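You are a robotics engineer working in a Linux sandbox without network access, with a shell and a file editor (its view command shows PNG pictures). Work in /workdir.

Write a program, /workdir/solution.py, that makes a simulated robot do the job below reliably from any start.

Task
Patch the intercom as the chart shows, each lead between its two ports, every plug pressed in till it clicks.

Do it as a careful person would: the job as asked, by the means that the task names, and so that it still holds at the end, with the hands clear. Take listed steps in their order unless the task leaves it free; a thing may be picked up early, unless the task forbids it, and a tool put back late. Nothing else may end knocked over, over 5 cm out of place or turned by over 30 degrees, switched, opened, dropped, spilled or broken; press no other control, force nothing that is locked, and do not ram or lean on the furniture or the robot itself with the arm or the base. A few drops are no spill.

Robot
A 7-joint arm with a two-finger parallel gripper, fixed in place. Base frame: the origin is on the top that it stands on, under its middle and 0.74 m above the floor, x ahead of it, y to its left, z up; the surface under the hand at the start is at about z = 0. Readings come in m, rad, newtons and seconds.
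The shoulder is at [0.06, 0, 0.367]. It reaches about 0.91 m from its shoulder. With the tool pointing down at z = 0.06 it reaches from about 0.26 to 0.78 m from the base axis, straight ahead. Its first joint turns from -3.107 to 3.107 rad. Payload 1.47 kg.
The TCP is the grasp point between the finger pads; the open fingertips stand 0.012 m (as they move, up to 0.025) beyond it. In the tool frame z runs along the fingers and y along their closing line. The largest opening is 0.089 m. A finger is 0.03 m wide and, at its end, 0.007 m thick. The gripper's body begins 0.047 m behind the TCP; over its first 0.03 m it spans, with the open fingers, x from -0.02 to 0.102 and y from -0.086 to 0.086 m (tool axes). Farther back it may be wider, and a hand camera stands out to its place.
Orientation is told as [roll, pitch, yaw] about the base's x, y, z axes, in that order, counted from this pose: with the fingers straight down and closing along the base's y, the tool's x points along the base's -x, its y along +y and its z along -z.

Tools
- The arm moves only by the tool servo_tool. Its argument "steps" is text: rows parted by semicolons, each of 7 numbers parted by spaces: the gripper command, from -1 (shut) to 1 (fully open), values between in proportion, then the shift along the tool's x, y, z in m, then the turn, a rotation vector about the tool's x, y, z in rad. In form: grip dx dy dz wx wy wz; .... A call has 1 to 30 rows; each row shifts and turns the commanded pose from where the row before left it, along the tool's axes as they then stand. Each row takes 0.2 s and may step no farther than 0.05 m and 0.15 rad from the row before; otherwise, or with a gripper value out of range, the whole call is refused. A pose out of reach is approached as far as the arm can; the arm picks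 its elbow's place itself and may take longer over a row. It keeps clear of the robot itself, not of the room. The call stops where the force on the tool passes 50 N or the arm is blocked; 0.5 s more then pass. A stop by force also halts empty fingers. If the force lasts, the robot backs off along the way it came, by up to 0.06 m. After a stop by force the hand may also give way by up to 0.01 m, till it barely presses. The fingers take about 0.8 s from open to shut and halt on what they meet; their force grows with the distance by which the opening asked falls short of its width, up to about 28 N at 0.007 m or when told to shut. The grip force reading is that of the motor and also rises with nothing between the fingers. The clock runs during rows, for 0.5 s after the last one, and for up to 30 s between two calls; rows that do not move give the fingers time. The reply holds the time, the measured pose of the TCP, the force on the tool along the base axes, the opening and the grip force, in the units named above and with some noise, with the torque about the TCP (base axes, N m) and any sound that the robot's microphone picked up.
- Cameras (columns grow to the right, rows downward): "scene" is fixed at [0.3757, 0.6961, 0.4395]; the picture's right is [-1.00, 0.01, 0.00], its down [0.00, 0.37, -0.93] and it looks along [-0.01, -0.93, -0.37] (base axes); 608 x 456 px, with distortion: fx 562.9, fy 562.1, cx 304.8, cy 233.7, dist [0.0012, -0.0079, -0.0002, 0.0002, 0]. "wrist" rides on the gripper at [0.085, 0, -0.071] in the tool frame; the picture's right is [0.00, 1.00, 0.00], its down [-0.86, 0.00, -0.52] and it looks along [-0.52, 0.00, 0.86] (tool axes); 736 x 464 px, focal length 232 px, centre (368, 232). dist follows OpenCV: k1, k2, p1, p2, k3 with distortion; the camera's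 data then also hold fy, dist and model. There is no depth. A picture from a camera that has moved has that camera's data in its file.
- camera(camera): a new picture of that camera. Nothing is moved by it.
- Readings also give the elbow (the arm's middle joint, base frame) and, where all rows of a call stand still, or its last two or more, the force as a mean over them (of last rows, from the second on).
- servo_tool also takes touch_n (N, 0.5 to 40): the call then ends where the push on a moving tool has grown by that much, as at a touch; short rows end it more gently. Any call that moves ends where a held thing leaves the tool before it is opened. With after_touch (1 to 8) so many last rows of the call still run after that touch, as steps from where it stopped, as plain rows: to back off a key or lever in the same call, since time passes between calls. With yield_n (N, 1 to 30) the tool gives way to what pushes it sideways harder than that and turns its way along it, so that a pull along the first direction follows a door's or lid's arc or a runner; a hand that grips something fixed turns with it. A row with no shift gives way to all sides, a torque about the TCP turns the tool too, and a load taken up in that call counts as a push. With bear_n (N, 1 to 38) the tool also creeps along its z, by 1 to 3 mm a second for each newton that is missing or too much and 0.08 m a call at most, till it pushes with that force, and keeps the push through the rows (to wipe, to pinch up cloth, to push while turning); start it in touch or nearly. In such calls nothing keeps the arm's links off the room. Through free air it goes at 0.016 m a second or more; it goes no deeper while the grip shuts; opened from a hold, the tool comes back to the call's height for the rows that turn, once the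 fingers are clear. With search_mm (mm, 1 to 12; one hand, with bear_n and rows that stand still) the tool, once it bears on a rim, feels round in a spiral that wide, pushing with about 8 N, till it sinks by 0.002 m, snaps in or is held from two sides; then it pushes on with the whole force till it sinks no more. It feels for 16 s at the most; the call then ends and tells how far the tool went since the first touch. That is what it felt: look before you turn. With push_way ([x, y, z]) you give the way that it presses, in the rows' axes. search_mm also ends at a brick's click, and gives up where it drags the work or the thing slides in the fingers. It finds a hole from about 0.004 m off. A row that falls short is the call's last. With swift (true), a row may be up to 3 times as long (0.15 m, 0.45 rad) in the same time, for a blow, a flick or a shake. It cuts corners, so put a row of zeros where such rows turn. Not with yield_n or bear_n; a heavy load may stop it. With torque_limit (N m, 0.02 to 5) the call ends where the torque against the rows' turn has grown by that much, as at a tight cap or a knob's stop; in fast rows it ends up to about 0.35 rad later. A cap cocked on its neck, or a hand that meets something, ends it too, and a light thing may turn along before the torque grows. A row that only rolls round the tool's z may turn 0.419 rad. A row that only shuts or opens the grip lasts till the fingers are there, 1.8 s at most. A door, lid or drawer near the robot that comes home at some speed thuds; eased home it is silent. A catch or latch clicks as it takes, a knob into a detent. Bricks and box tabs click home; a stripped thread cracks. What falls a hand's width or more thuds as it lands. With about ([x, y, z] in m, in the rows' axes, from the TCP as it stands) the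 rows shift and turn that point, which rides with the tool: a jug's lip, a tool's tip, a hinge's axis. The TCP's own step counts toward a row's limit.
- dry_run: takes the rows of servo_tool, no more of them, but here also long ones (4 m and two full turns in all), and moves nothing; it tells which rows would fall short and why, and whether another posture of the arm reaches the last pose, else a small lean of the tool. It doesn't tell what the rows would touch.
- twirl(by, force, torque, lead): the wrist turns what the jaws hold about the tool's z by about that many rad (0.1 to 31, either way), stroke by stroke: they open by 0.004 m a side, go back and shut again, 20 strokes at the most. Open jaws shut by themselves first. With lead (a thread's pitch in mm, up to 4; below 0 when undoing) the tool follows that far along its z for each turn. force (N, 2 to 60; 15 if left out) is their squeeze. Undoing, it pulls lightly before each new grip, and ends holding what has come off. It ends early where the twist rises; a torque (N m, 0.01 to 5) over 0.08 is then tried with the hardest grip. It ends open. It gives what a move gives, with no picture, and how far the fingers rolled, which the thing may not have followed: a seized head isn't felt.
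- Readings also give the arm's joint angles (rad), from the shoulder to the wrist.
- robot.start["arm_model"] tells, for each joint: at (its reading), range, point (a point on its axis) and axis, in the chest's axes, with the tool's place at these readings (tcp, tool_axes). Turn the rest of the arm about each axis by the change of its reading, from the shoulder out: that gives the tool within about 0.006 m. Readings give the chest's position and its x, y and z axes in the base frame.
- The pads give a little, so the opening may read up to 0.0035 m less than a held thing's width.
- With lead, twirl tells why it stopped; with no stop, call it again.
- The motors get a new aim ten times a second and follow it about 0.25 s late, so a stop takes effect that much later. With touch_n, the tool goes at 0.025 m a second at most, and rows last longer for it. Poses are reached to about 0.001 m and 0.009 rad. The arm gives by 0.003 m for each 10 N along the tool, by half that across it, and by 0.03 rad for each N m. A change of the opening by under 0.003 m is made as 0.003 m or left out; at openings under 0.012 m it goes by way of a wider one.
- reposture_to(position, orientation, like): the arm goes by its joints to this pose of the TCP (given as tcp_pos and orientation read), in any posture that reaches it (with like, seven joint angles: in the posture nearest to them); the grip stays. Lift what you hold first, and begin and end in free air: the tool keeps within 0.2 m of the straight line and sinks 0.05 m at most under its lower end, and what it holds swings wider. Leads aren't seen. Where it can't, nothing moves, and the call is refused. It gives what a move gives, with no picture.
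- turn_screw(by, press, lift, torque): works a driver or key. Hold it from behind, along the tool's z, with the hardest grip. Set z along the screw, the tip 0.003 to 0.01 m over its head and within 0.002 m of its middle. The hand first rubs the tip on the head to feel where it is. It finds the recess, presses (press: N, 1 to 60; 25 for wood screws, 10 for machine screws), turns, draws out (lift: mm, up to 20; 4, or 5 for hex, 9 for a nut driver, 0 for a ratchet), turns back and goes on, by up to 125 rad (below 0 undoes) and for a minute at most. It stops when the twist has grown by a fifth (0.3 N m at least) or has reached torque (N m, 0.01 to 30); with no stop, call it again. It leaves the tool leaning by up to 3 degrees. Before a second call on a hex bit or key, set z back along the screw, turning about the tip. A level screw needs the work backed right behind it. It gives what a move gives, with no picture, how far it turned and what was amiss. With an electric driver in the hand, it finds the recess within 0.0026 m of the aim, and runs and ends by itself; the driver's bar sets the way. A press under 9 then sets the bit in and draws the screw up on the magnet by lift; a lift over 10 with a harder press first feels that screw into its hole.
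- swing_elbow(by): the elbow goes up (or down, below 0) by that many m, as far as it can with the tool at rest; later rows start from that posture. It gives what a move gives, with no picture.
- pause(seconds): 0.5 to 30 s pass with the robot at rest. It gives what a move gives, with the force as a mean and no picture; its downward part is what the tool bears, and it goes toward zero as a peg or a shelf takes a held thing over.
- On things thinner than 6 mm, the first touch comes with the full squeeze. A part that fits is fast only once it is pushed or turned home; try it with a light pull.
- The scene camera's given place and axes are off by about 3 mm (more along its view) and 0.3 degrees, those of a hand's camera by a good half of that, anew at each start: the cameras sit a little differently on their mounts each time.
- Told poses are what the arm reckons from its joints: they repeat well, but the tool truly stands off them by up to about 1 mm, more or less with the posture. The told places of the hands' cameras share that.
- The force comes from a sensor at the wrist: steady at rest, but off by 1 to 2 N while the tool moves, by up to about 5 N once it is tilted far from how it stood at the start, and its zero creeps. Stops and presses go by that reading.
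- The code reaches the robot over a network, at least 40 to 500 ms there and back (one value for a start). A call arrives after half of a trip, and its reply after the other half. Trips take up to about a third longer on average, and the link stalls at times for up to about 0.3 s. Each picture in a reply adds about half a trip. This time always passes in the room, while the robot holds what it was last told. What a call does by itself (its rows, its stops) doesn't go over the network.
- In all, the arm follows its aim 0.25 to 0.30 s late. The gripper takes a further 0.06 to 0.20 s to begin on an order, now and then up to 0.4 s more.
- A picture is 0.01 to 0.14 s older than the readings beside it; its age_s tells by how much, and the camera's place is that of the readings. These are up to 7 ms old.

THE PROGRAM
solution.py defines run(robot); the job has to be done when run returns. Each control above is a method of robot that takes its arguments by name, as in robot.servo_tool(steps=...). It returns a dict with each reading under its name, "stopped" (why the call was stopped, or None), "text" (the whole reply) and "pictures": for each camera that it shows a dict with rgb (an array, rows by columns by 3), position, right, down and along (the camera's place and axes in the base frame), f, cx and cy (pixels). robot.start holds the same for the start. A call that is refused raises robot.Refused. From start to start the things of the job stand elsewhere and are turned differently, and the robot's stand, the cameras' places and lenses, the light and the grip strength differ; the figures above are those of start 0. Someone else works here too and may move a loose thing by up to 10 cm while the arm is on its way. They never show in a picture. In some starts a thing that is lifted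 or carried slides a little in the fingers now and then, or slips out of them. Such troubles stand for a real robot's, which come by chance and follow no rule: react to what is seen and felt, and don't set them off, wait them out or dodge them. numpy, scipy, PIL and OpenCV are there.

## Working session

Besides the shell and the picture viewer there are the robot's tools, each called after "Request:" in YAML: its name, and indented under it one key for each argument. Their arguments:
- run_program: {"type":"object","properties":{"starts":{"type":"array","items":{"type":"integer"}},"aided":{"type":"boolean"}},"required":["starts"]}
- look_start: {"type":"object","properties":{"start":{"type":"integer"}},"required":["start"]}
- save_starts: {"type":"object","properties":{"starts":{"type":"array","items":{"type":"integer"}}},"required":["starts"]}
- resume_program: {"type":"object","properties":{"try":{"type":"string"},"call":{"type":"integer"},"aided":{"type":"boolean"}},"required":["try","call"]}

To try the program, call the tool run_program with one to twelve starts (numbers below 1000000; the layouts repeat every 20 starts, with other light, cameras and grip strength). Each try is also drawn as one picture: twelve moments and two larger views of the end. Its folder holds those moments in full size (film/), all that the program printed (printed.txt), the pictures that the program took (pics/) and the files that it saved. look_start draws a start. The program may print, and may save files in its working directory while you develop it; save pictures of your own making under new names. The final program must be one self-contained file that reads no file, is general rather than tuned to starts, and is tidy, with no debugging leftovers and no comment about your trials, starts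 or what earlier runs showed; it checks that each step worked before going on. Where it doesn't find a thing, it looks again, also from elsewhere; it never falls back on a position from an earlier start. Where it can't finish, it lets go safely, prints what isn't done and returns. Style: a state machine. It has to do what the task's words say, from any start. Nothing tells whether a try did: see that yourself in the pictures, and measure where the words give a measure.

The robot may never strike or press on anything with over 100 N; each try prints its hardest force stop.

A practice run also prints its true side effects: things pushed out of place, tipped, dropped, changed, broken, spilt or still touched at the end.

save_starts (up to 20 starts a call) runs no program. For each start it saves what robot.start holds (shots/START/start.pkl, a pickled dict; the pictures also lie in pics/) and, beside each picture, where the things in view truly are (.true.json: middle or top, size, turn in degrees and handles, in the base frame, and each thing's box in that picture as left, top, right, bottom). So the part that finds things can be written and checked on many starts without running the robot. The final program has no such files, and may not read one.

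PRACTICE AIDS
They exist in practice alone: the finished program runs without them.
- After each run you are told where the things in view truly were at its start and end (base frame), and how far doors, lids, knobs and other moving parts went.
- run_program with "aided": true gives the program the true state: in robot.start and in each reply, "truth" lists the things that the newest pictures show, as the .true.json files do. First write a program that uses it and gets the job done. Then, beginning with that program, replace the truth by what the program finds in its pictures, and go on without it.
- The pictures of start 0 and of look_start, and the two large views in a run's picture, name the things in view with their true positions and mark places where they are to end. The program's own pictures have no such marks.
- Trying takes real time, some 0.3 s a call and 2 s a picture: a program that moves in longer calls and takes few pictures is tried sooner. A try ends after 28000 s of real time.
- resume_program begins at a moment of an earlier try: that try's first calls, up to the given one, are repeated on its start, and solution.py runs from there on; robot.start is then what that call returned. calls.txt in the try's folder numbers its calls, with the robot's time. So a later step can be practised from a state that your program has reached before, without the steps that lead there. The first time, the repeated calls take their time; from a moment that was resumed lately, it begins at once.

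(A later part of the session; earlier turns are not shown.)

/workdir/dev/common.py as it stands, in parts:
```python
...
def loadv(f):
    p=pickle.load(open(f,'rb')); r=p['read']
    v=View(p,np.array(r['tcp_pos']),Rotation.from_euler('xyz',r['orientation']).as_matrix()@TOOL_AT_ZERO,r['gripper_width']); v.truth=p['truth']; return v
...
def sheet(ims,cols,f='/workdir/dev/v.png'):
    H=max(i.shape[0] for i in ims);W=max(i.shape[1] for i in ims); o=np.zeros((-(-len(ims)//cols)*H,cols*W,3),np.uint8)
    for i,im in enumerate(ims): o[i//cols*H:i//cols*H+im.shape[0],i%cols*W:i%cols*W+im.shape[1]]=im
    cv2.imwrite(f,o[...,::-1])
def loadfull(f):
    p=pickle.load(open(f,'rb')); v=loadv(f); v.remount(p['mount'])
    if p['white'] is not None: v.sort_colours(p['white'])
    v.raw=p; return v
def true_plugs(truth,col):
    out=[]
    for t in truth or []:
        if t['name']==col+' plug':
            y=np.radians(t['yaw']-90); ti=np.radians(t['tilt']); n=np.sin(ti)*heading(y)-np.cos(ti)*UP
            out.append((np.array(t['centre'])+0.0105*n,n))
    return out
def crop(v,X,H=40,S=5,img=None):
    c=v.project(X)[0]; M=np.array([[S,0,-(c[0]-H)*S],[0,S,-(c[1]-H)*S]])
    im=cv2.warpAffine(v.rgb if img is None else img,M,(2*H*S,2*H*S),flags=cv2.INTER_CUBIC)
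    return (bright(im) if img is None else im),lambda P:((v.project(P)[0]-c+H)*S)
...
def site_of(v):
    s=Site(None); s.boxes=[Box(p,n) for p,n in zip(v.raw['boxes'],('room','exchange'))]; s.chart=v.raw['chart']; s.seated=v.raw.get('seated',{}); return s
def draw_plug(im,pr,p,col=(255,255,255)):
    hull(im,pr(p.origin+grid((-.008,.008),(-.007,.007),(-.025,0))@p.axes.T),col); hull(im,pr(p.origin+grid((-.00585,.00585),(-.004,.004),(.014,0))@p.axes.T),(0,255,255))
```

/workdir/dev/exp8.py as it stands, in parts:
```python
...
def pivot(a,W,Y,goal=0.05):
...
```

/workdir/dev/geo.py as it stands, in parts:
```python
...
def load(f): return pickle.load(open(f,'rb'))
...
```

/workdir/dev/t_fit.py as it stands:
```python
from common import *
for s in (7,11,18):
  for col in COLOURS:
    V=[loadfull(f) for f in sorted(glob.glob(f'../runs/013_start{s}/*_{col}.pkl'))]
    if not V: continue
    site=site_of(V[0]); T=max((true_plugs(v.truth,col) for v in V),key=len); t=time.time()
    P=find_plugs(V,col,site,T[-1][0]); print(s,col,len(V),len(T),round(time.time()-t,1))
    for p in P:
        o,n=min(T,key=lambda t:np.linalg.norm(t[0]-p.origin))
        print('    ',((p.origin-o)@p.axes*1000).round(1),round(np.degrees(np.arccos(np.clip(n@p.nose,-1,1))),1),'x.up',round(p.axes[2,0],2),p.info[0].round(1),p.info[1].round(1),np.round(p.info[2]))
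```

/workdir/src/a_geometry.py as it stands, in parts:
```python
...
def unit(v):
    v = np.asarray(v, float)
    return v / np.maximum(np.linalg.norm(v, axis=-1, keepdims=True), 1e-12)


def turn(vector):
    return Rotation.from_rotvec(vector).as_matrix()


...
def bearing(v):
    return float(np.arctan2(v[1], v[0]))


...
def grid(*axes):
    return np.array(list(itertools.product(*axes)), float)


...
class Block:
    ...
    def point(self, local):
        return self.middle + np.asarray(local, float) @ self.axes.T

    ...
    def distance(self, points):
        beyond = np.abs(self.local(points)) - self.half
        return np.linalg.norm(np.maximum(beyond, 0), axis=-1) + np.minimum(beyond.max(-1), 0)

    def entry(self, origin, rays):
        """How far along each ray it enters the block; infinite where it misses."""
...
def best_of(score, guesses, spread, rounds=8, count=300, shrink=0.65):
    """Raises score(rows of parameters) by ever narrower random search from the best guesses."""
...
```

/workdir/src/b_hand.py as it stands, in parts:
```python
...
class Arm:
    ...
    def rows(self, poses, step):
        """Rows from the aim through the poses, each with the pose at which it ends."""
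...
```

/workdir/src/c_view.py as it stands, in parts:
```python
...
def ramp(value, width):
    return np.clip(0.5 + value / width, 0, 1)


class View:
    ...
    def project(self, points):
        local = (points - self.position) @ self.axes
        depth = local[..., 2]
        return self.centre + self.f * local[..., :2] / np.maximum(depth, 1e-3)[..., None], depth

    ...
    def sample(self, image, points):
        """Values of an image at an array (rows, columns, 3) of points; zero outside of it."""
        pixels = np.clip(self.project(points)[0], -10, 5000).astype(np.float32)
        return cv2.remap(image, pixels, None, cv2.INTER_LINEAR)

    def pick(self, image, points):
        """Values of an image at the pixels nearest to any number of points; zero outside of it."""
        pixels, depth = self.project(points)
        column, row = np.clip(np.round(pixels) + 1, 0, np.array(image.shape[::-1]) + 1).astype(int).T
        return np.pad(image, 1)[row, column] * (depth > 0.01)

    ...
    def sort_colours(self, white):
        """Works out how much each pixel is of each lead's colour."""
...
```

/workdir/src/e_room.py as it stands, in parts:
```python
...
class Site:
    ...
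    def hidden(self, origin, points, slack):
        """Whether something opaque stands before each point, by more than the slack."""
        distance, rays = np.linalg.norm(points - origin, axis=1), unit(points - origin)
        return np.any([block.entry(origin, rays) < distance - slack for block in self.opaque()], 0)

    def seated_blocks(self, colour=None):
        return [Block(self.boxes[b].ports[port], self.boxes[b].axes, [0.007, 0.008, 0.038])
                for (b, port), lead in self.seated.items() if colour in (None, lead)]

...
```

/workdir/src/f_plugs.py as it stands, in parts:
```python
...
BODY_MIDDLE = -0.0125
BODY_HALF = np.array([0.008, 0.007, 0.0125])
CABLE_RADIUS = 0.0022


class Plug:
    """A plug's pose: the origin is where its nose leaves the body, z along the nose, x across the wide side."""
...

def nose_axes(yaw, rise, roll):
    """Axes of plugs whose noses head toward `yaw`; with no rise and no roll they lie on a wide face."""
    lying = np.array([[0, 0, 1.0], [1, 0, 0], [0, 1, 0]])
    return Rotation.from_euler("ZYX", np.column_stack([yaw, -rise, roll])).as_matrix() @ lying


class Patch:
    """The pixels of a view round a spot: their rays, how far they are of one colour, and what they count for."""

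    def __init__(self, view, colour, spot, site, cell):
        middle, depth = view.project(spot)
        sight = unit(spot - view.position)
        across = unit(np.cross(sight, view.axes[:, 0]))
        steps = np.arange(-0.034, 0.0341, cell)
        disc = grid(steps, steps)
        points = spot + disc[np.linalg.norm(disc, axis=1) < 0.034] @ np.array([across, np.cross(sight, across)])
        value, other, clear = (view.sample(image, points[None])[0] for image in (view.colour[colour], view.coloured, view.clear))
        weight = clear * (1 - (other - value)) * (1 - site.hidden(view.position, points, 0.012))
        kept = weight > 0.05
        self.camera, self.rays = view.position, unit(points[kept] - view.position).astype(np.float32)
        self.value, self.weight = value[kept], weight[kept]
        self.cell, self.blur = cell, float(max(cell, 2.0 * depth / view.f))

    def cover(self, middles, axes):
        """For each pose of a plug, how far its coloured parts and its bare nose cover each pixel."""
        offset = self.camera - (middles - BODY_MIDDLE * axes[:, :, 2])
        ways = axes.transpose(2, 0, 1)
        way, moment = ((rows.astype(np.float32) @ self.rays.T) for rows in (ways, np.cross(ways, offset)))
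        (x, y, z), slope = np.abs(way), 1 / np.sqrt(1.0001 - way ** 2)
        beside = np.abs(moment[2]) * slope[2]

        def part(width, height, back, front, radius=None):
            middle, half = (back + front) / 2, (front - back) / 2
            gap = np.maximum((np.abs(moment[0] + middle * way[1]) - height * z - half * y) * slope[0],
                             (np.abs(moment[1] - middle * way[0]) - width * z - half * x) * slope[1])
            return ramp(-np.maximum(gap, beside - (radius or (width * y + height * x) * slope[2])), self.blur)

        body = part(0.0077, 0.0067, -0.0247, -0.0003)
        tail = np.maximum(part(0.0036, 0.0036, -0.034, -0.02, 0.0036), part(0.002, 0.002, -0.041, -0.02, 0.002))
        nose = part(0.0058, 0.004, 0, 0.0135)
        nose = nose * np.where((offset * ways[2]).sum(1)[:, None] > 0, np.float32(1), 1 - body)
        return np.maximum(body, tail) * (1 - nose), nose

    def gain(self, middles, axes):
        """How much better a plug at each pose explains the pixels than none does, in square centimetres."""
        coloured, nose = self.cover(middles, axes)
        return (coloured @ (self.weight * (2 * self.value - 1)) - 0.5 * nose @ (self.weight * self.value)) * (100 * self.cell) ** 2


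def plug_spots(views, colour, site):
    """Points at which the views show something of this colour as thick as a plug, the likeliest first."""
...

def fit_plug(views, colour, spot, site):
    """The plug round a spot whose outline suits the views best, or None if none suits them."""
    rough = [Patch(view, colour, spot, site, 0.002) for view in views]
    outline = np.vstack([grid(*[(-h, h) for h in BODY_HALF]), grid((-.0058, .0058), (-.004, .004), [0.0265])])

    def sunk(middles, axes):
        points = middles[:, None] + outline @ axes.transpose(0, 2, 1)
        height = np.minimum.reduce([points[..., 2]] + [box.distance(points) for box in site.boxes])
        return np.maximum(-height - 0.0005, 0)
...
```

```bash
cd /workdir; ls runs/009_start4 runs/010_start4 runs/012_start4 | tr '\n' ' '; cat dev/lib0.py | sed -n 1,200p | grep -n "def pic" -A14; cat runs/012_start4/printed.txt | cut -c1-200 | head -40
```

```text
runs/009_start4: calls.txt film film.png h0.pkl h0.png h1.pkl h1.png h2.pkl h2.png p0.pkl p0.png p1.pkl p1.png p2.pkl p2.png p3.pkl p3.png p4.pkl p4.png p5.pkl p5.png p6.pkl p6.png pics printed.txt s0.pkl s0.png s1.pkl s1.png s2.pkl s2.png solution.py  runs/010_start4: calls.txt film film.png h1.pkl h1.png h2.pkl h2.png h3.pkl h3.png h4.pkl h4.png p0.pkl p0.png p1.pkl p1.png pics printed.txt s1.pkl s1.png s2.pkl s2.png solution.py  runs/012_start4: calls.txt f0.pkl f0.png f1.pkl f1.png f2.pkl f2.png film film.png h1.pkl h1.png h2.pkl h2.png h4.pkl h4.png h5.pkl h5.png h6.pkl h6.png p0.pkl p0.png p1.pkl p1.png pics printed.txt s2.pkl s2.png s6.pkl s6.png solution.py 44:    def pic(s,name,cam='wrist'):
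45-        t=time.time()
46-        r=s.r.camera(camera=cam); p=r['pictures'][cam]
47-        d=dict(p); d['read']={k:v for k,v in s.last.items() if k not in('pictures',)}; d['truth']=r.get('truth')
48-        pickle.dump(d,open(f'{name}.pkl','wb')); cv2.imwrite(f'{name}.png',p['rgb'][...,::-1])
49-        s.truth=r.get('truth')
50-        return d
      [([0.294, -0.326, 0.125], 89.0, 51), ([0.329, -0.427, 0.015], 16.0, 60)]
      in hand [-6.   1.2 24.9] 51.1
r2 3s t 16.7 p [0.3193, -0.325, 0.0829] e [ 0.3  0.  -0.3] o [-0.003, -0.002, -3.135] F [-0.4, 0.3, -0.3] w 0.0159  
r19 8s t 21.4 p [0.348, -0.3248, 0.0943] e [-5.4  0.2 -1.9] o [-0.007, -0.018, 3.141] F [-7.8, -0.3, 1.2] w 0.0159  
      [([0.335, -0.325, 0.069], 90.0, 3), ([0.328, -0.423, 0.014], 12.0, 62)]
      in hand [-12.5   0.4  25.5] 4.0
r3 2s t 23.5 p [0.3379, -0.3253, 0.136] e [-0.5 -0.3 -0.2] o [-0.004, -0.002, -3.136] F [-0.4, 0.0, -0.2] w 0.0159  
      [([0.325, -0.326, 0.11], 90.0, 3), ([0.328, -0.423, 0.014], 12.0, 63)]
      in hand [-12.9   0.7  26. ] 3.1
r28 14s t 30.5 p [0.2351, -0.3004, 0.0834] e [-0.2  0.3  0.6] o [-0.002, -0.056, 0.0] F [-0.5, 0.5, -0.1] w 0.0159  
      [([0.25, -0.301, 0.059], -89.0, 0), ([0.31, -0.445, 0.007], 6.0, 90)]
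      in hand [-13.5  -0.5  25.2] 3.2
r10 4s t 33.5 p [0.2352, -0.3003, 0.0789] e [-0.1  0.4 15.1] o [-0.002, -0.056, 0.001] F [-0.1, 0.8, 0.1] w 0.0159 stopped in row 4: the force on the tool changed by as much as was aske 
r3 7s t 37.1 p [0.2349, -0.2997, 0.0657] e [ -0.3   0.6 -13.2] o [0.005, -0.07, 0.016] F [0.3, 0.5, 0.8] w 0.0159 stopped in row 3: it sank and bears again, or is held from two sides;  {'the tool went
stopped in row 3: it sank and bears again, or is held from two sides; the commanded pose is now the measured one snap
      [([0.25, -0.3, 0.042], -89.0, 1), ([0.289, -0.474, 0.011], 0.0, 87)]
      in hand [-13.4  -0.7  24.7] 5.0
r5 2s t 39.1 p [0.2349, -0.2997, 0.0657] e [ 0.  0. -4.] o [0.005, -0.068, 0.016] F [0.0, 0.4, -0.3] w 0.0159 stopped in row 3: the force on the tool changed by as much as was aske 
      [([0.25, -0.3, 0.042], -89.0, 1), ([0.289, -0.474, 0.011], 0.0, 87)]
      in hand [-13.4  -0.7  24.7] 4.9
r1 2s t 41.2 p [0.2349, -0.2997, 0.0656] e [ 0.   0.  -0.1] o [0.007, -0.068, 0.016] F [-0.4, 0.1, -0.1] w 0.03  
r5 3s t 43.1 p [0.2347, -0.3001, 0.266] e [-0.2 -0.4  0.3] o [0.002, -0.07, 0.016] F [0.1, 0.1, 0.3] w 0.03  
      [([0.25, -0.3, 0.042], -89.0, 0), ([0.289, -0.486, 0.01], 71.0, 79)]
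      in hand [  0.4  -0.6 224.5] 4.0
q [ 0.84  0.07  0.    2.04 -0.    1.03 -0.73]
repost t 48.3 p [0.3797, 0.3604, 0.3001] e [0. 0. 0.] o [0.0, 0.002, -1.567] F [-0.6, 0.2, 0.1] w 0.03  
[0.757, 0.066, 0.089, 2.044, -0.007, 1.031, -0.724]
q [ 0.84  0.07 -0.    2.04 -0.    1.03  0.84]
repost t 51.8 p [0.3802, 0.3599, 0.3] e [0. 0. 0.] o [0.002, 0.002, -3.14] F [-0.1, 0.4, 0.1] w 0.03  
[0.778, 0.066, 0.068, 2.042, -0.009, 1.033, 0.848]
r12 2s t 55.6 p [0.3801, 0.3599, 0.2191] e [ 0.1 -0.1 -0.9] o [0.002, 0.002, 1.564] F [-0.2, 0.2, 0.3] w 0.03  
```

```bash
cd /workdir; python3 - <<'E'
p='/workdir/src/f_plugs.py'; s=open(p).read()
i=s.index('class Patch:'); j=s.index('    def cover(')
s=s[:i]+'''class Patch:
    """The pixels of a view round a spot: their rays, how far they are of one colour, and what they count for."""

    def __init__(self, view, colour, spot, cell, visible):
        sight = unit(spot - view.position)
        across = unit(np.cross(sight, view.axes[:, 0]))
        disc = grid(*[np.arange(-0.034, 0.0341, cell)] * 2)
        points = spot + disc[np.linalg.norm(disc, axis=1) < 0.034] @ np.array([across, np.cross(sight, across)])
        value, coloured = (view.sample(image, points[None])[0] for image in (view.colour[colour], view.coloured))
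        weight = visible(view, points) * (1 - (coloured - value))
        kept = weight > 0.05
        self.camera, self.rays = view.position, unit(points[kept] - view.position).astype(np.float32)
        self.value, self.weight = value[kept], weight[kept].astype(np.float32)
        self.area, self.blur = (100 * cell) ** 2, float(max(cell, 2.0 * view.project(spot)[1] / view.f))

'''+s[j:]
s=s.replace('''        return (coloured @ (self.weight * (2 * self.value - 1)) - 0.5 * nose @ (self.weight * self.value)) * (100 * self.cell) ** 2
''','''        return (coloured @ (self.weight * (2 * self.value - 1)) - 0.5 * nose @ (self.weight * self.value)) * self.area

    def misses(self, plug):
        return (self.cover(plug.middle[None], plug.axes[None])[0][0] - self.value) * np.sqrt(self.weight)

    def support(self, plug):
        """The area of the plug that is in sight, and the gain from it."""
        pose = plug.middle[None], plug.axes[None]
        return self.cover(*pose)[0][0] @ self.weight * self.area, self.gain(*pose)[0]


def refined(misses, start, steps):
    """Least squares from `start` over the values that have a step; the cost and the values."""
    moves = np.diag(steps)[np.flatnonzero(steps)]
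    fit = least_squares(lambda change: misses(start + (change - 10) @ moves).astype(float), np.full(len(moves), 10.0),
                        diff_step=0.01, max_nfev=15)
    return fit.cost, start + (fit.x - 10) @ moves
''')
i=s.index('def fit_plug(')
s=s[:i]+'''def fit_plug(views, colour, spot, site, taken):
    """The plug round a spot whose outline suits the views best, or None; `taken` are blocks of other plugs."""
    outline = np.vstack([grid(*[(-h, h) for h in BODY_HALF]), grid((-.0058, .0058), (-.004, .004), [0.0265])])

    def visible(view, points):
        rays = unit(points - view.position)
        free = np.all([np.isinf(block.entry(view.position, rays)) for block in taken], 0)
        return view.pick(view.clear, points) * free * ~site.hidden(view.position, points, 0.012)

    def sunk(middles, axes):
        points = middles[:, None] + outline @ axes.transpose(0, 2, 1)
        height = np.minimum.reduce([points[..., 2]] + [box.distance(points) for box in site.boxes])
        return np.maximum(-height - 0.0005, 0)

    def score(rows):
        middles, axes = rows[:, :3], nose_axes(*rows[:, 3:].T)
        return sum(patch.gain(middles, axes) for patch in rough) - 150 * sunk(middles, axes).sum(1)

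    def plug_at(row):
        axes = nose_axes(*row[3:, None])[0]
        return Plug(row[:3] - BODY_MIDDLE * axes[:, 2], axes)

    def misses(row):
        plug = plug_at(row)
        return np.concatenate([patch.misses(plug) for patch in fine] + [3000 * sunk(plug.middle[None], plug.axes[None])[0]])

    rough = [Patch(view, colour, spot, 0.002, visible) for view in views]
    turns = grid(np.radians(np.arange(0, 360, 20)), np.radians([-70, -45, -20, 0, 25, 55]), np.radians([0, 45]))
    guess, gain = best_of(score, np.hstack([np.tile(spot, (len(turns), 1)), turns]), [.003, .003, .002, .2, .2, .3], 7, 150)
    if gain < 4:
        return None
    fine = [Patch(view, colour, guess[:3], 0.0009, visible) for view in views]
    fits = [refined(misses, guess + [0, 0, 0, 0, 0, roll], [.001, .001, .001, .05, .05, .1]) for roll in (0, np.pi / 2)]
    if abs(guess[4]) < 0.3 and guess[2] < 0.013:
        cost, row = refined(misses, np.array([*guess[:2], BODY_HALF[1], guess[3], 0, 0]), [.001, .001, 0, .05, 0, 0])
        fits.append((cost - 6 * len(views), row))
    plug = plug_at(min(fits, key=lambda fit: fit[0])[1])
    areas, gains = np.array([patch.support(plug) for patch in fine]).T
    plug.info = areas, gains
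    return plug if (areas > 2.5).sum() >= 2 and gains.sum() > 0.62 * areas.sum() else None


def find_plugs(views, colour, site, near):
    """The loose plugs of this colour that the views show round a point."""
    plugs, taken = [], site.seated_blocks(colour)
    for spot in plug_spots(views, colour, site):
        if len(taken) < 2 and np.linalg.norm(spot - near) < 0.08 and all(block.distance(spot) > 0.003 for block in taken):
            plug = fit_plug(views, colour, spot, site, taken)
            if plug:
                plugs.append(plug)
                taken.append(plug.block)
    return plugs


def fit_held(view, colour, grip):
    """The grip as a view of the held plug shows it, starting from the one expected; None if it shows none."""
    def plug_at(row):
        held = Grip(row[:2], row[2], grip.wide).plug()
        return Plug(view.tcp + view.tool @ held.origin, view.tool @ held.axes)

    def score(rows):
        plugs = [plug_at(row) for row in rows]
        gain = rough.gain(np.array([plug.middle for plug in plugs]), np.array([plug.axes for plug in plugs]))
        return gain - 0.02 * (((rows - expected) / leeway) ** 2).sum(1)

    def misses(row):
        return np.concatenate([fine.misses(plug_at(row)), (row - expected) / leeway])

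    expected, leeway = np.array([*grip.pivot, grip.slant]), np.array([.0015, .0015, .1])
    rough, fine = (Patch(view, colour, plug_at(expected).middle, cell, lambda *_: 1) for cell in (0.0015, 0.0006))
    _, row = refined(misses, best_of(score, expected, 2 * leeway, 6, 100)[0], [.001, .001, .05])
    area, gain = fine.support(plug_at(row))
    found = Grip(row[:2], row[2], grip.wide)
    found.info = area, gain
    return found if area > 2.5 and gain > 0.55 * area else None


'''
s=s.replace('''def nose_axes(''','''class Grip:
    """How a plug sits in the fingers: the point (x, z) of the tool about which it turns, its slant off the fingers,
    and whether the fingers span its wide side."""

    def __init__(self, pivot, slant, wide):
        self.pivot, self.slant, self.wide = np.asarray(pivot, float), slant, wide

    def plug(self):
        """The plug in the tool frame."""
        back, side, nose = turn([0, self.slant, 0]).T
        origin = np.array([self.pivot[0], 0, self.pivot[1]]) + PIVOT_BEHIND * nose - PIVOT_ABOVE * back
        return Plug(origin, np.column_stack([side, -back, nose] if self.wide else [back, side, nose]))


def nose_axes(''')
s=s.replace('''CABLE_RADIUS = 0.0022
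''','''CABLE_RADIUS = 0.0022
PIVOT_BEHIND, PIVOT_ABOVE = 0.019, 0.003
''')
open(p,'w').write(s)
E
cd dev; sed -i 's/,np.round(p.info\[2\]))/)/' t_fit.py; python3 t_fit.py | awk '{printf "%s", $0; if (NR%3==0) print ""}' | cut -c1-230
cat > t_held.py <<'E'
from common import *
ims=[]
for f in ['009_start4/'+x for x in 'p0 p1 p2 p3 p4 p5 p6 h1 h2'.split()]+['010_start4/'+x for x in 'p1 h1 h2'.split()]+['012_start4/'+x for x in 'h1 h2 h4'.split()]:
    v=loadv(f'../runs/{f}.pkl'); v.sort_colours(np.array([1,1,1.]))
    o,n=min(true_plugs(v.truth,'blue'),key=lambda t:np.linalg.norm(t[0]-v.tcp)); o=(o-v.tcp)@v.tool; n=n@v.tool; al=np.arctan2(n[0],n[2])
    pv=(o-.019*n+.003*np.array([n[2],0,-n[0]]))[[0,2]]
    t=time.time(); g=fit_held(v,'blue',Grip([-.0105,.017],0.87 if al>.45 else 0.05,True))
    if g is None: print(f,None); continue
    p=g.plug(); print(f,(pv*1000).round(1),round(np.degrees(al),1),'|',(g.pivot*1000).round(1),round(np.degrees(g.slant),1),'tip err',((p.tip-o-.014*n)*1000).round(1),np.round(g.info,1),round(time.time()-t,2))
    P=Plug(v.tcp+v.tool@p.origin,v.tool@p.axes); im,pr=crop(v,P.middle,40,3); draw_plug(im,pr,P); ims.append(im)
sheet(ims,5)
E
python3 t_held.py
```

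```text
7 red 3 2 1.9     [-0.2  0.   1.1] 0.1 x.up 0.0 [4.7 5.4 5.3] [4.  4.8 4.9]     [0.1 0.4 1.2] 2.2 x.up 0.0 [5.7 3.7 5.7] [5.  2.8 5.1]
7 orange 3 2 1.7     [ 0.2  0.  -0. ] 0.4 x.up 0.0 [6.2 5.  6.2] [5.5 4.3 5.4]     [0.6 0.  0.6] 0.2 x.up 0.0 [6.2 4.6 6. ] [5.3 3.7 5.5]
7 yellow 3 2 2.3     [0.  0.  0.6] 0.2 x.up 0.0 [6.  5.9 5.5] [5.5 5.3 5. ]     [-0.4  0.   0.4] 0.1 x.up 0.0 [6.2 5.9 5.6] [5.7 5.3 5. ]
7 green 3 2 2.0     [-0.4  0.   0.3] 0.4 x.up 0.0 [5.8 5.2 5.6] [4.5 3.9 4.2]     [-0.5  0.   0.3] 0.3 x.up 0.0 [5.9 5.4 5.3] [4.4 3.7 3.7]
7 blue 3 2 1.5     [-1.8  0.   1.4] 0.1 x.up 0.0 [5.8 5.3 4.8] [4.3 4.5 3.2]     [-2.1  0.   1.1] 0.8 x.up 0.0 [6.  5.3 1. ] [4.6 4.8 0.3]
11 red 3 2 1.6     [0.5 0.  0.1] 0.1 x.up 0.0 [5.8 4.7 6.2] [4.9 3.8 5.3]     [ 0.7  0.  -0.3] 0.3 x.up 0.0 [6.1 4.4 5.7] [5.3 3.7 5. ]
11 orange 3 2 2.0     [0.4 0.  0. ] 0.4 x.up 0.0 [6.  5.7 5.2] [5.2 4.9 4.7]     [ 0.3  0.  -0.5] 0.1 x.up 0.0 [6.  5.9 5.6] [5.3 4.9 4.8]
11 yellow 3 2 1.9     [ 0.5  0.  -0.2] 0.4 x.up 0.0 [6.  6.  6.1] [5.2 5.3 5.6]     [ 0.2  0.  -0.4] 0.2 x.up 0.0 [6.2 6.  5.9] [5.4 5.4 5.4]
11 green 3 2 1.6     [1.  0.4 0. ] 2.0 x.up 0.0 [5.5 6.  5.4] [4.  4.8 4. ]     [ 0.9  0.  -0.1] 0.8 x.up 0.0 [5.8 6.  5.8] [4.5 4.8 3.9]
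11 blue 3 2 1.8     [-0.1  0.  -0.7] 0.4 x.up 0.0 [4.4 6.2 5.5] [3.5 4.9 4.3]     [ 0.8  0.  -0.1] 0.4 x.up 0.0 [4.9 6.2 5.9] [3.7 5.1 4.3]
18 red 3 2 1.5     [-0.1  0.   1.3] 0.0 x.up 0.0 [6.  3.5 6. ] [5.3 3.  5.4]     [0.3 0.  1.7] 0.6 x.up 0.0 [6.1 3.5 5.7] [5.2 3.1 5. ]
18 yellow 3 2 1.8     [0.3 0.  1.6] 0.4 x.up 0.0 [5.6 6.2 5.2] [4.8 5.5 4.8]     [0.3 0.  2. ] 0.5 x.up 0.0 [5.8 6.1 5.7] [5.1 5.5 5.1]
18 green 3 2 1.7     [-1.5  0.   0.7] 0.1 x.up 0.0 [5.8 5.8 6. ] [4.5 4.9 5. ]     [-1.3  0.   0.3] 0.0 x.up 0.0 [6.  5.8 5.7] [5.  4.8 4.5]
18 blue 3 2 1.8     [-1.5  0.  -0. ] 0.1 x.up 0.0 [6.1 4.6 6.1] [5.2 3.5 5.2]     [-1.1  0.   0.5] 0.2 x.up 0.0 [6.2 4.2 6. ] [5.3 3.5 5.1]
009_start4/p0 [-10.4  17.5] 51.1 | [-8.9 17.6] 51.7 tip err [ 1.7 -1.7 -0.1] [5.1 3.7] 0.17
009_start4/p1 [-9.8 17.3] 49.6 | [-9.8 18.2] 55.6 tip err [ 2.4 -0.1 -1.7] [5.  3.2] 0.19
009_start4/p2 [-10.1  16.7] 49.6 | [-10.4  18.7] 54.5 tip err [ 1.7 -0.1  0. ] [5.  3.2] 0.13
009_start4/p3 [-10.3  16.7] 48.7 | [-10.2  18.5] 54.5 tip err [ 2.4 -0.3 -0.6] [5.  3.3] 0.16
009_start4/p4 [-10.3  17.5] 48.7 | [-9.9 18.1] 53.2 tip err [ 2.2 -0.3 -1.2] [5.  3.3] 0.18
009_start4/p5 [-9.9 17.3] 46.6 | [-10.5  18.8] 54.4 tip err [ 2.6 -0.2 -1.7] [5.  3.2] 0.17
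009_start4/p6 [-10.4  17. ] 44.6 | [-10.2  18.6] 54.0 tip err [ 4.1 -0.5 -2.2] [5.  3.3] 0.15
009_start4/h1 [-9.4 16.8] 44.1 | [-10.   18.6] 54.4 tip err [ 3.7 -0.1 -2.4] [5.  3.3] 0.17
009_start4/h2 None
010_start4/p1 [-9.6 16.9] 2.9 | [-6.6 17.3] -8.8 tip err [-3.6 -1.2 -0.5] [4.9 3.6] 0.15
010_start4/h1 [-10.2  17.3] 2.0 | [-7.7 17.4] -5.0 tip err [-1.6 -1.1 -0.4] [5.  3.5] 0.16
010_start4/h2 [-9.3 17.3] 3.0 | [-5.6 16.9] -6.3 tip err [-1.7 -0.7 -1. ] [5.1 3.7] 0.18
012_start4/h1 [-10.3  17.4] 3.1 | [-7.2 17.9] -8.5 tip err [-3.5 -0.8 -0.4] [4.8 3.3] 0.19
012_start4/h2 [-11.   16.5] 3.2 | [-10.3  19.3] -4.6 tip err [-3.8  0.5  2.3] [4.8 2.7] 0.18
012_start4/h4 [-11.2  16. ] 5.0 | [-10.3  18.5] -4.8 tip err [-4.7  0.8  2. ] [4.8 2.9] 0.15
```

View /workdir/dev/v.png

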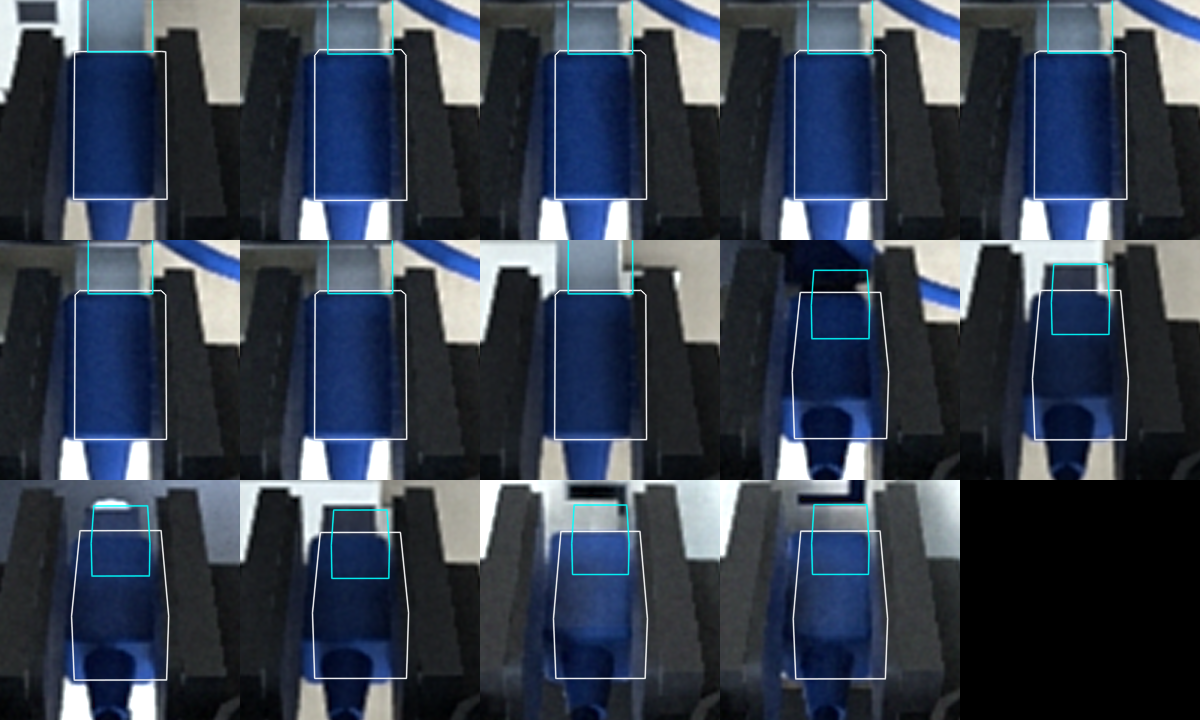

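```bash
cd /workdir; python3 - <<'E'
p='/workdir/src/f_plugs.py'; s=open(p).read()
i=s.index('        def part(width'); j=s.index('        nose = nose * np.where')
s=s[:i]+'''        def part(width, height, back, front, rounding):
            middle, half = (back + front) / 2, (front - back) / 2 - rounding
            width, height = width - rounding, height - rounding
            gaps = (np.abs(moment[0] + middle * way[1]) - height * z - half * y,
                    np.abs(moment[1] - middle * way[0]) - width * z - half * x,
                    np.abs(moment[2]) - width * y - height * x)
            return ramp(rounding - np.maximum.reduce([gap * scale for gap, scale in zip(gaps, slope)]), self.blur)

        body = part(0.008 - PP[0], 0.007 - PP[0], -0.025 + PP[0], -PP[0], PP[1])
        tail = np.maximum(part(PP[2], PP[2], -0.035, -0.02, PP[2]), part(0.002, 0.002, -0.041, -0.02, 0.002))
        nose = part(0.0058, 0.004, 0, 0.014, 0.0005)
'''+s[j:]
s=s.replace("        beside = np.abs(moment[2]) * slope[2]\n","")
open(p,'w').write(s)
E
cd dev; cat > t_cal.py <<'E'
from common import *
import common
D=[]
common.PP=[0.0002,0.001,0.0036]
for s in (7,11,18):
  for col in ('red','yellow','blue'):
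    V=[loadfull(f) for f in sorted(glob.glob(f'../runs/013_start{s}/*_{col}.pkl'))]
    site=site_of(V[0]); T=max((true_plugs(v.truth,col) for v in V),key=len)
    p=find_plugs(V,col,site,T[-1][0])[0]
    D.append((col,p,[Patch(v,col,p.middle,.0009,lambda v,P:v.pick(v.clear,P)) for v in V]))
for sh in (0,.0002,.0004,.0006):
  for r in (0.0001,.001,.002,.003):
    common.PP=[sh,r,.0036]; c={}
    for col,p,F in D:
        def m(row): 
            A=nose_axes(row[3:],np.zeros(1),np.zeros(1))[0]; return np.concatenate([f.misses(Plug(row[:3],A)) for f in F])
        c[col]=c.get(col,0)+refined(m,np.array([*p.origin,bearing(p.nose)]),[.001,.001,.001,.05])[0]
    print(sh,r,{k:round(v) for k,v in c.items()})
E
python3 t_cal.py
```

```text
0 0.0001 {'red': 1545, 'yellow': 1159, 'blue': 903}
0 0.001 {'red': 1494, 'yellow': 1128, 'blue': 836}
0 0.002 {'red': 1476, 'yellow': 1137, 'blue': 787}
0 0.003 {'red': 1499, 'yellow': 1190, 'blue': 773}
0.0002 0.0001 {'red': 1499, 'yellow': 1133, 'blue': 839}
0.0002 0.001 {'red': 1476, 'yellow': 1133, 'blue': 791}
0.0002 0.002 {'red': 1490, 'yellow': 1177, 'blue': 769}
0.0002 0.003 {'red': 1541, 'yellow': 1257, 'blue': 784}
0.0004 0.0001 {'red': 1478, 'yellow': 1136, 'blue': 794}
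0.0004 0.001 {'red': 1484, 'yellow': 1168, 'blue': 769}
0.0004 0.002 {'red': 1528, 'yellow': 1241, 'blue': 776}
0.0004 0.003 {'red': 1600, 'yellow': 1340, 'blue': 816}
0.0006 0.0001 {'red': 1483, 'yellow': 1167, 'blue': 769}
0.0006 0.001 {'red': 1517, 'yellow': 1227, 'blue': 771}
0.0006 0.002 {'red': 1583, 'yellow': 1321, 'blue': 805}
0.0006 0.003 {'red': 1668, 'yellow': 1430, 'blue': 866}
```

```bash
cd /workdir; python3 - <<'E'
p='/workdir/src/f_plugs.py'; s=open(p).read()
s=s.replace("part(0.008 - PP[0], 0.007 - PP[0], -0.025 + PP[0], -PP[0], PP[1])","part(0.008, 0.007, -0.025, 0, 0.002)").replace("part(PP[2], PP[2], -0.035, -0.02, PP[2])","part(0.0036, 0.0036, -0.035, -0.02, 0.0036)")
open(p,'w').write(s)
E
cd dev; python3 t_held.py; python3 - <<'E'
import pickle
r=pickle.load(open('/workdir/shots/0/start.pkl','rb')); print(r['arm_model']['range']); print([k for k in r])
p=pickle.load(open('/workdir/runs/013_start7/010_orange.pkl','rb')); print(p['truth'][:4])
E
```

```text
009_start4/p0 [-10.4  17.5] 51.1 | [-9.1 17.6] 53.9 tip err [ 2.4 -1.7 -1. ] [5.2 3.7] 0.19
009_start4/p1 [-9.8 17.3] 49.6 | [-9.7 18. ] 55.6 tip err [ 2.5 -0.1 -1.8] [5.1 3.2] 0.2
009_start4/p2 [-10.1  16.7] 49.6 | [-9.7 18. ] 53.8 tip err [ 2.2 -0.1 -0.4] [5.1 3.2] 0.23
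009_start4/p3 [-10.3  16.7] 48.7 | [-9.6 17.8] 52.8 tip err [ 2.4 -0.3 -0.6] [5.1 3.3] 0.22
009_start4/p4 [-10.3  17.5] 48.7 | [-9.6 17.8] 52.9 tip err [ 2.3 -0.3 -1.5] [5.1 3.3] 0.2
009_start4/p5 [-9.9 17.3] 46.6 | [-9.8 18. ] 52.7 tip err [ 2.6 -0.2 -1.7] [5.1 3.2] 0.21
009_start4/p6 [-10.4  17. ] 44.6 | [-9.7 17.9] 52.8 tip err [ 4.2 -0.5 -2.3] [5.1 3.3] 0.19
009_start4/h1 [-9.4 16.8] 44.1 | [-9.6 18.2] 54.4 tip err [ 4.1 -0.1 -2.8] [5.1 3.3] 0.18
009_start4/h2 None
010_start4/p1 [-9.6 16.9] 2.9 | [-7.1 17.1] -5.2 tip err [-2.2 -1.2 -0.3] [4.9 3.6] 0.17
010_start4/h1 [-10.2  17.3] 2.0 | [-8.1 17. ] -1.0 tip err [ 0.4 -1.1 -0.5] [5.1 3.5] 0.19
010_start4/h2 [-9.3 17.3] 3.0 | [-6.2 16.9] -3.2 tip err [-0.5 -0.7 -0.7] [5.1 3.7] 0.21
012_start4/h1 [-10.3  17.4] 3.1 | [-7.5 17.4] -5.1 tip err [-1.9 -0.8 -0.5] [4.9 3.3] 0.2
012_start4/h2 [-11.   16.5] 3.2 | [-9.3 18.8] -5.1 tip err [-3.1  0.5  1.7] [4.7 2.7] 0.18
012_start4/h4 [-11.2  16. ] 5.0 | [-9.5 18.2] -4.9 tip err [-4.   0.8  1.7] [4.8 2.9] 0.22
[[-3.05433, 3.05433], [-2.02458, 2.05949], [-3.05433, 3.05433], [-0.05236, 3.15905], [-3.05433, 3.05433], [-1.65806, 3.10669], [-3.05433, 3.05433]]
['stopped', 'text', 'time', 'tcp_pos', 'orientation', 'wrist_force', 'torque', 'gripper_width', 'finger_force', 'joint angles', 'elbow', 'chest position', 'chest axes', 'pictures', 'arm_model']
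[{'name': 'red patch lead', 'centre': [0.49, 0.131, 0.004], 'corners': [[0.396, 0.114, 0.007], [0.564, 0.111, 0.002], [0.563, 0.144, 0.002], [0.398, 0.156, 0.008]], 'top_z': 0.008}, {'name': 'red plug', 'centre': [0.376, 0.157, 0.007], 'size': [0.016, 0.014, 0.049], 'yaw': -92.0, 'tilt': 88, 'foot_top_z': [0.0, 0.015]}, {'name': 'red plug', 'centre': [0.374, 0.115, 0.007], 'size': [0.016, 0.014, 0.049], 'yaw': -92.0, 'tilt': 90, 'foot_top_z': [0.0, 0.014]}, {'name': 'blue patch lead', 'centre': [0.404, -0.497, 0.003], 'corners': [[0.311, -0.476, 0.007], [0.311, -0.518, 0.007], [0.478, -0.514, 0.002], [0.478, -0.479, 0.002]], 'top_z': 0.007}]
```

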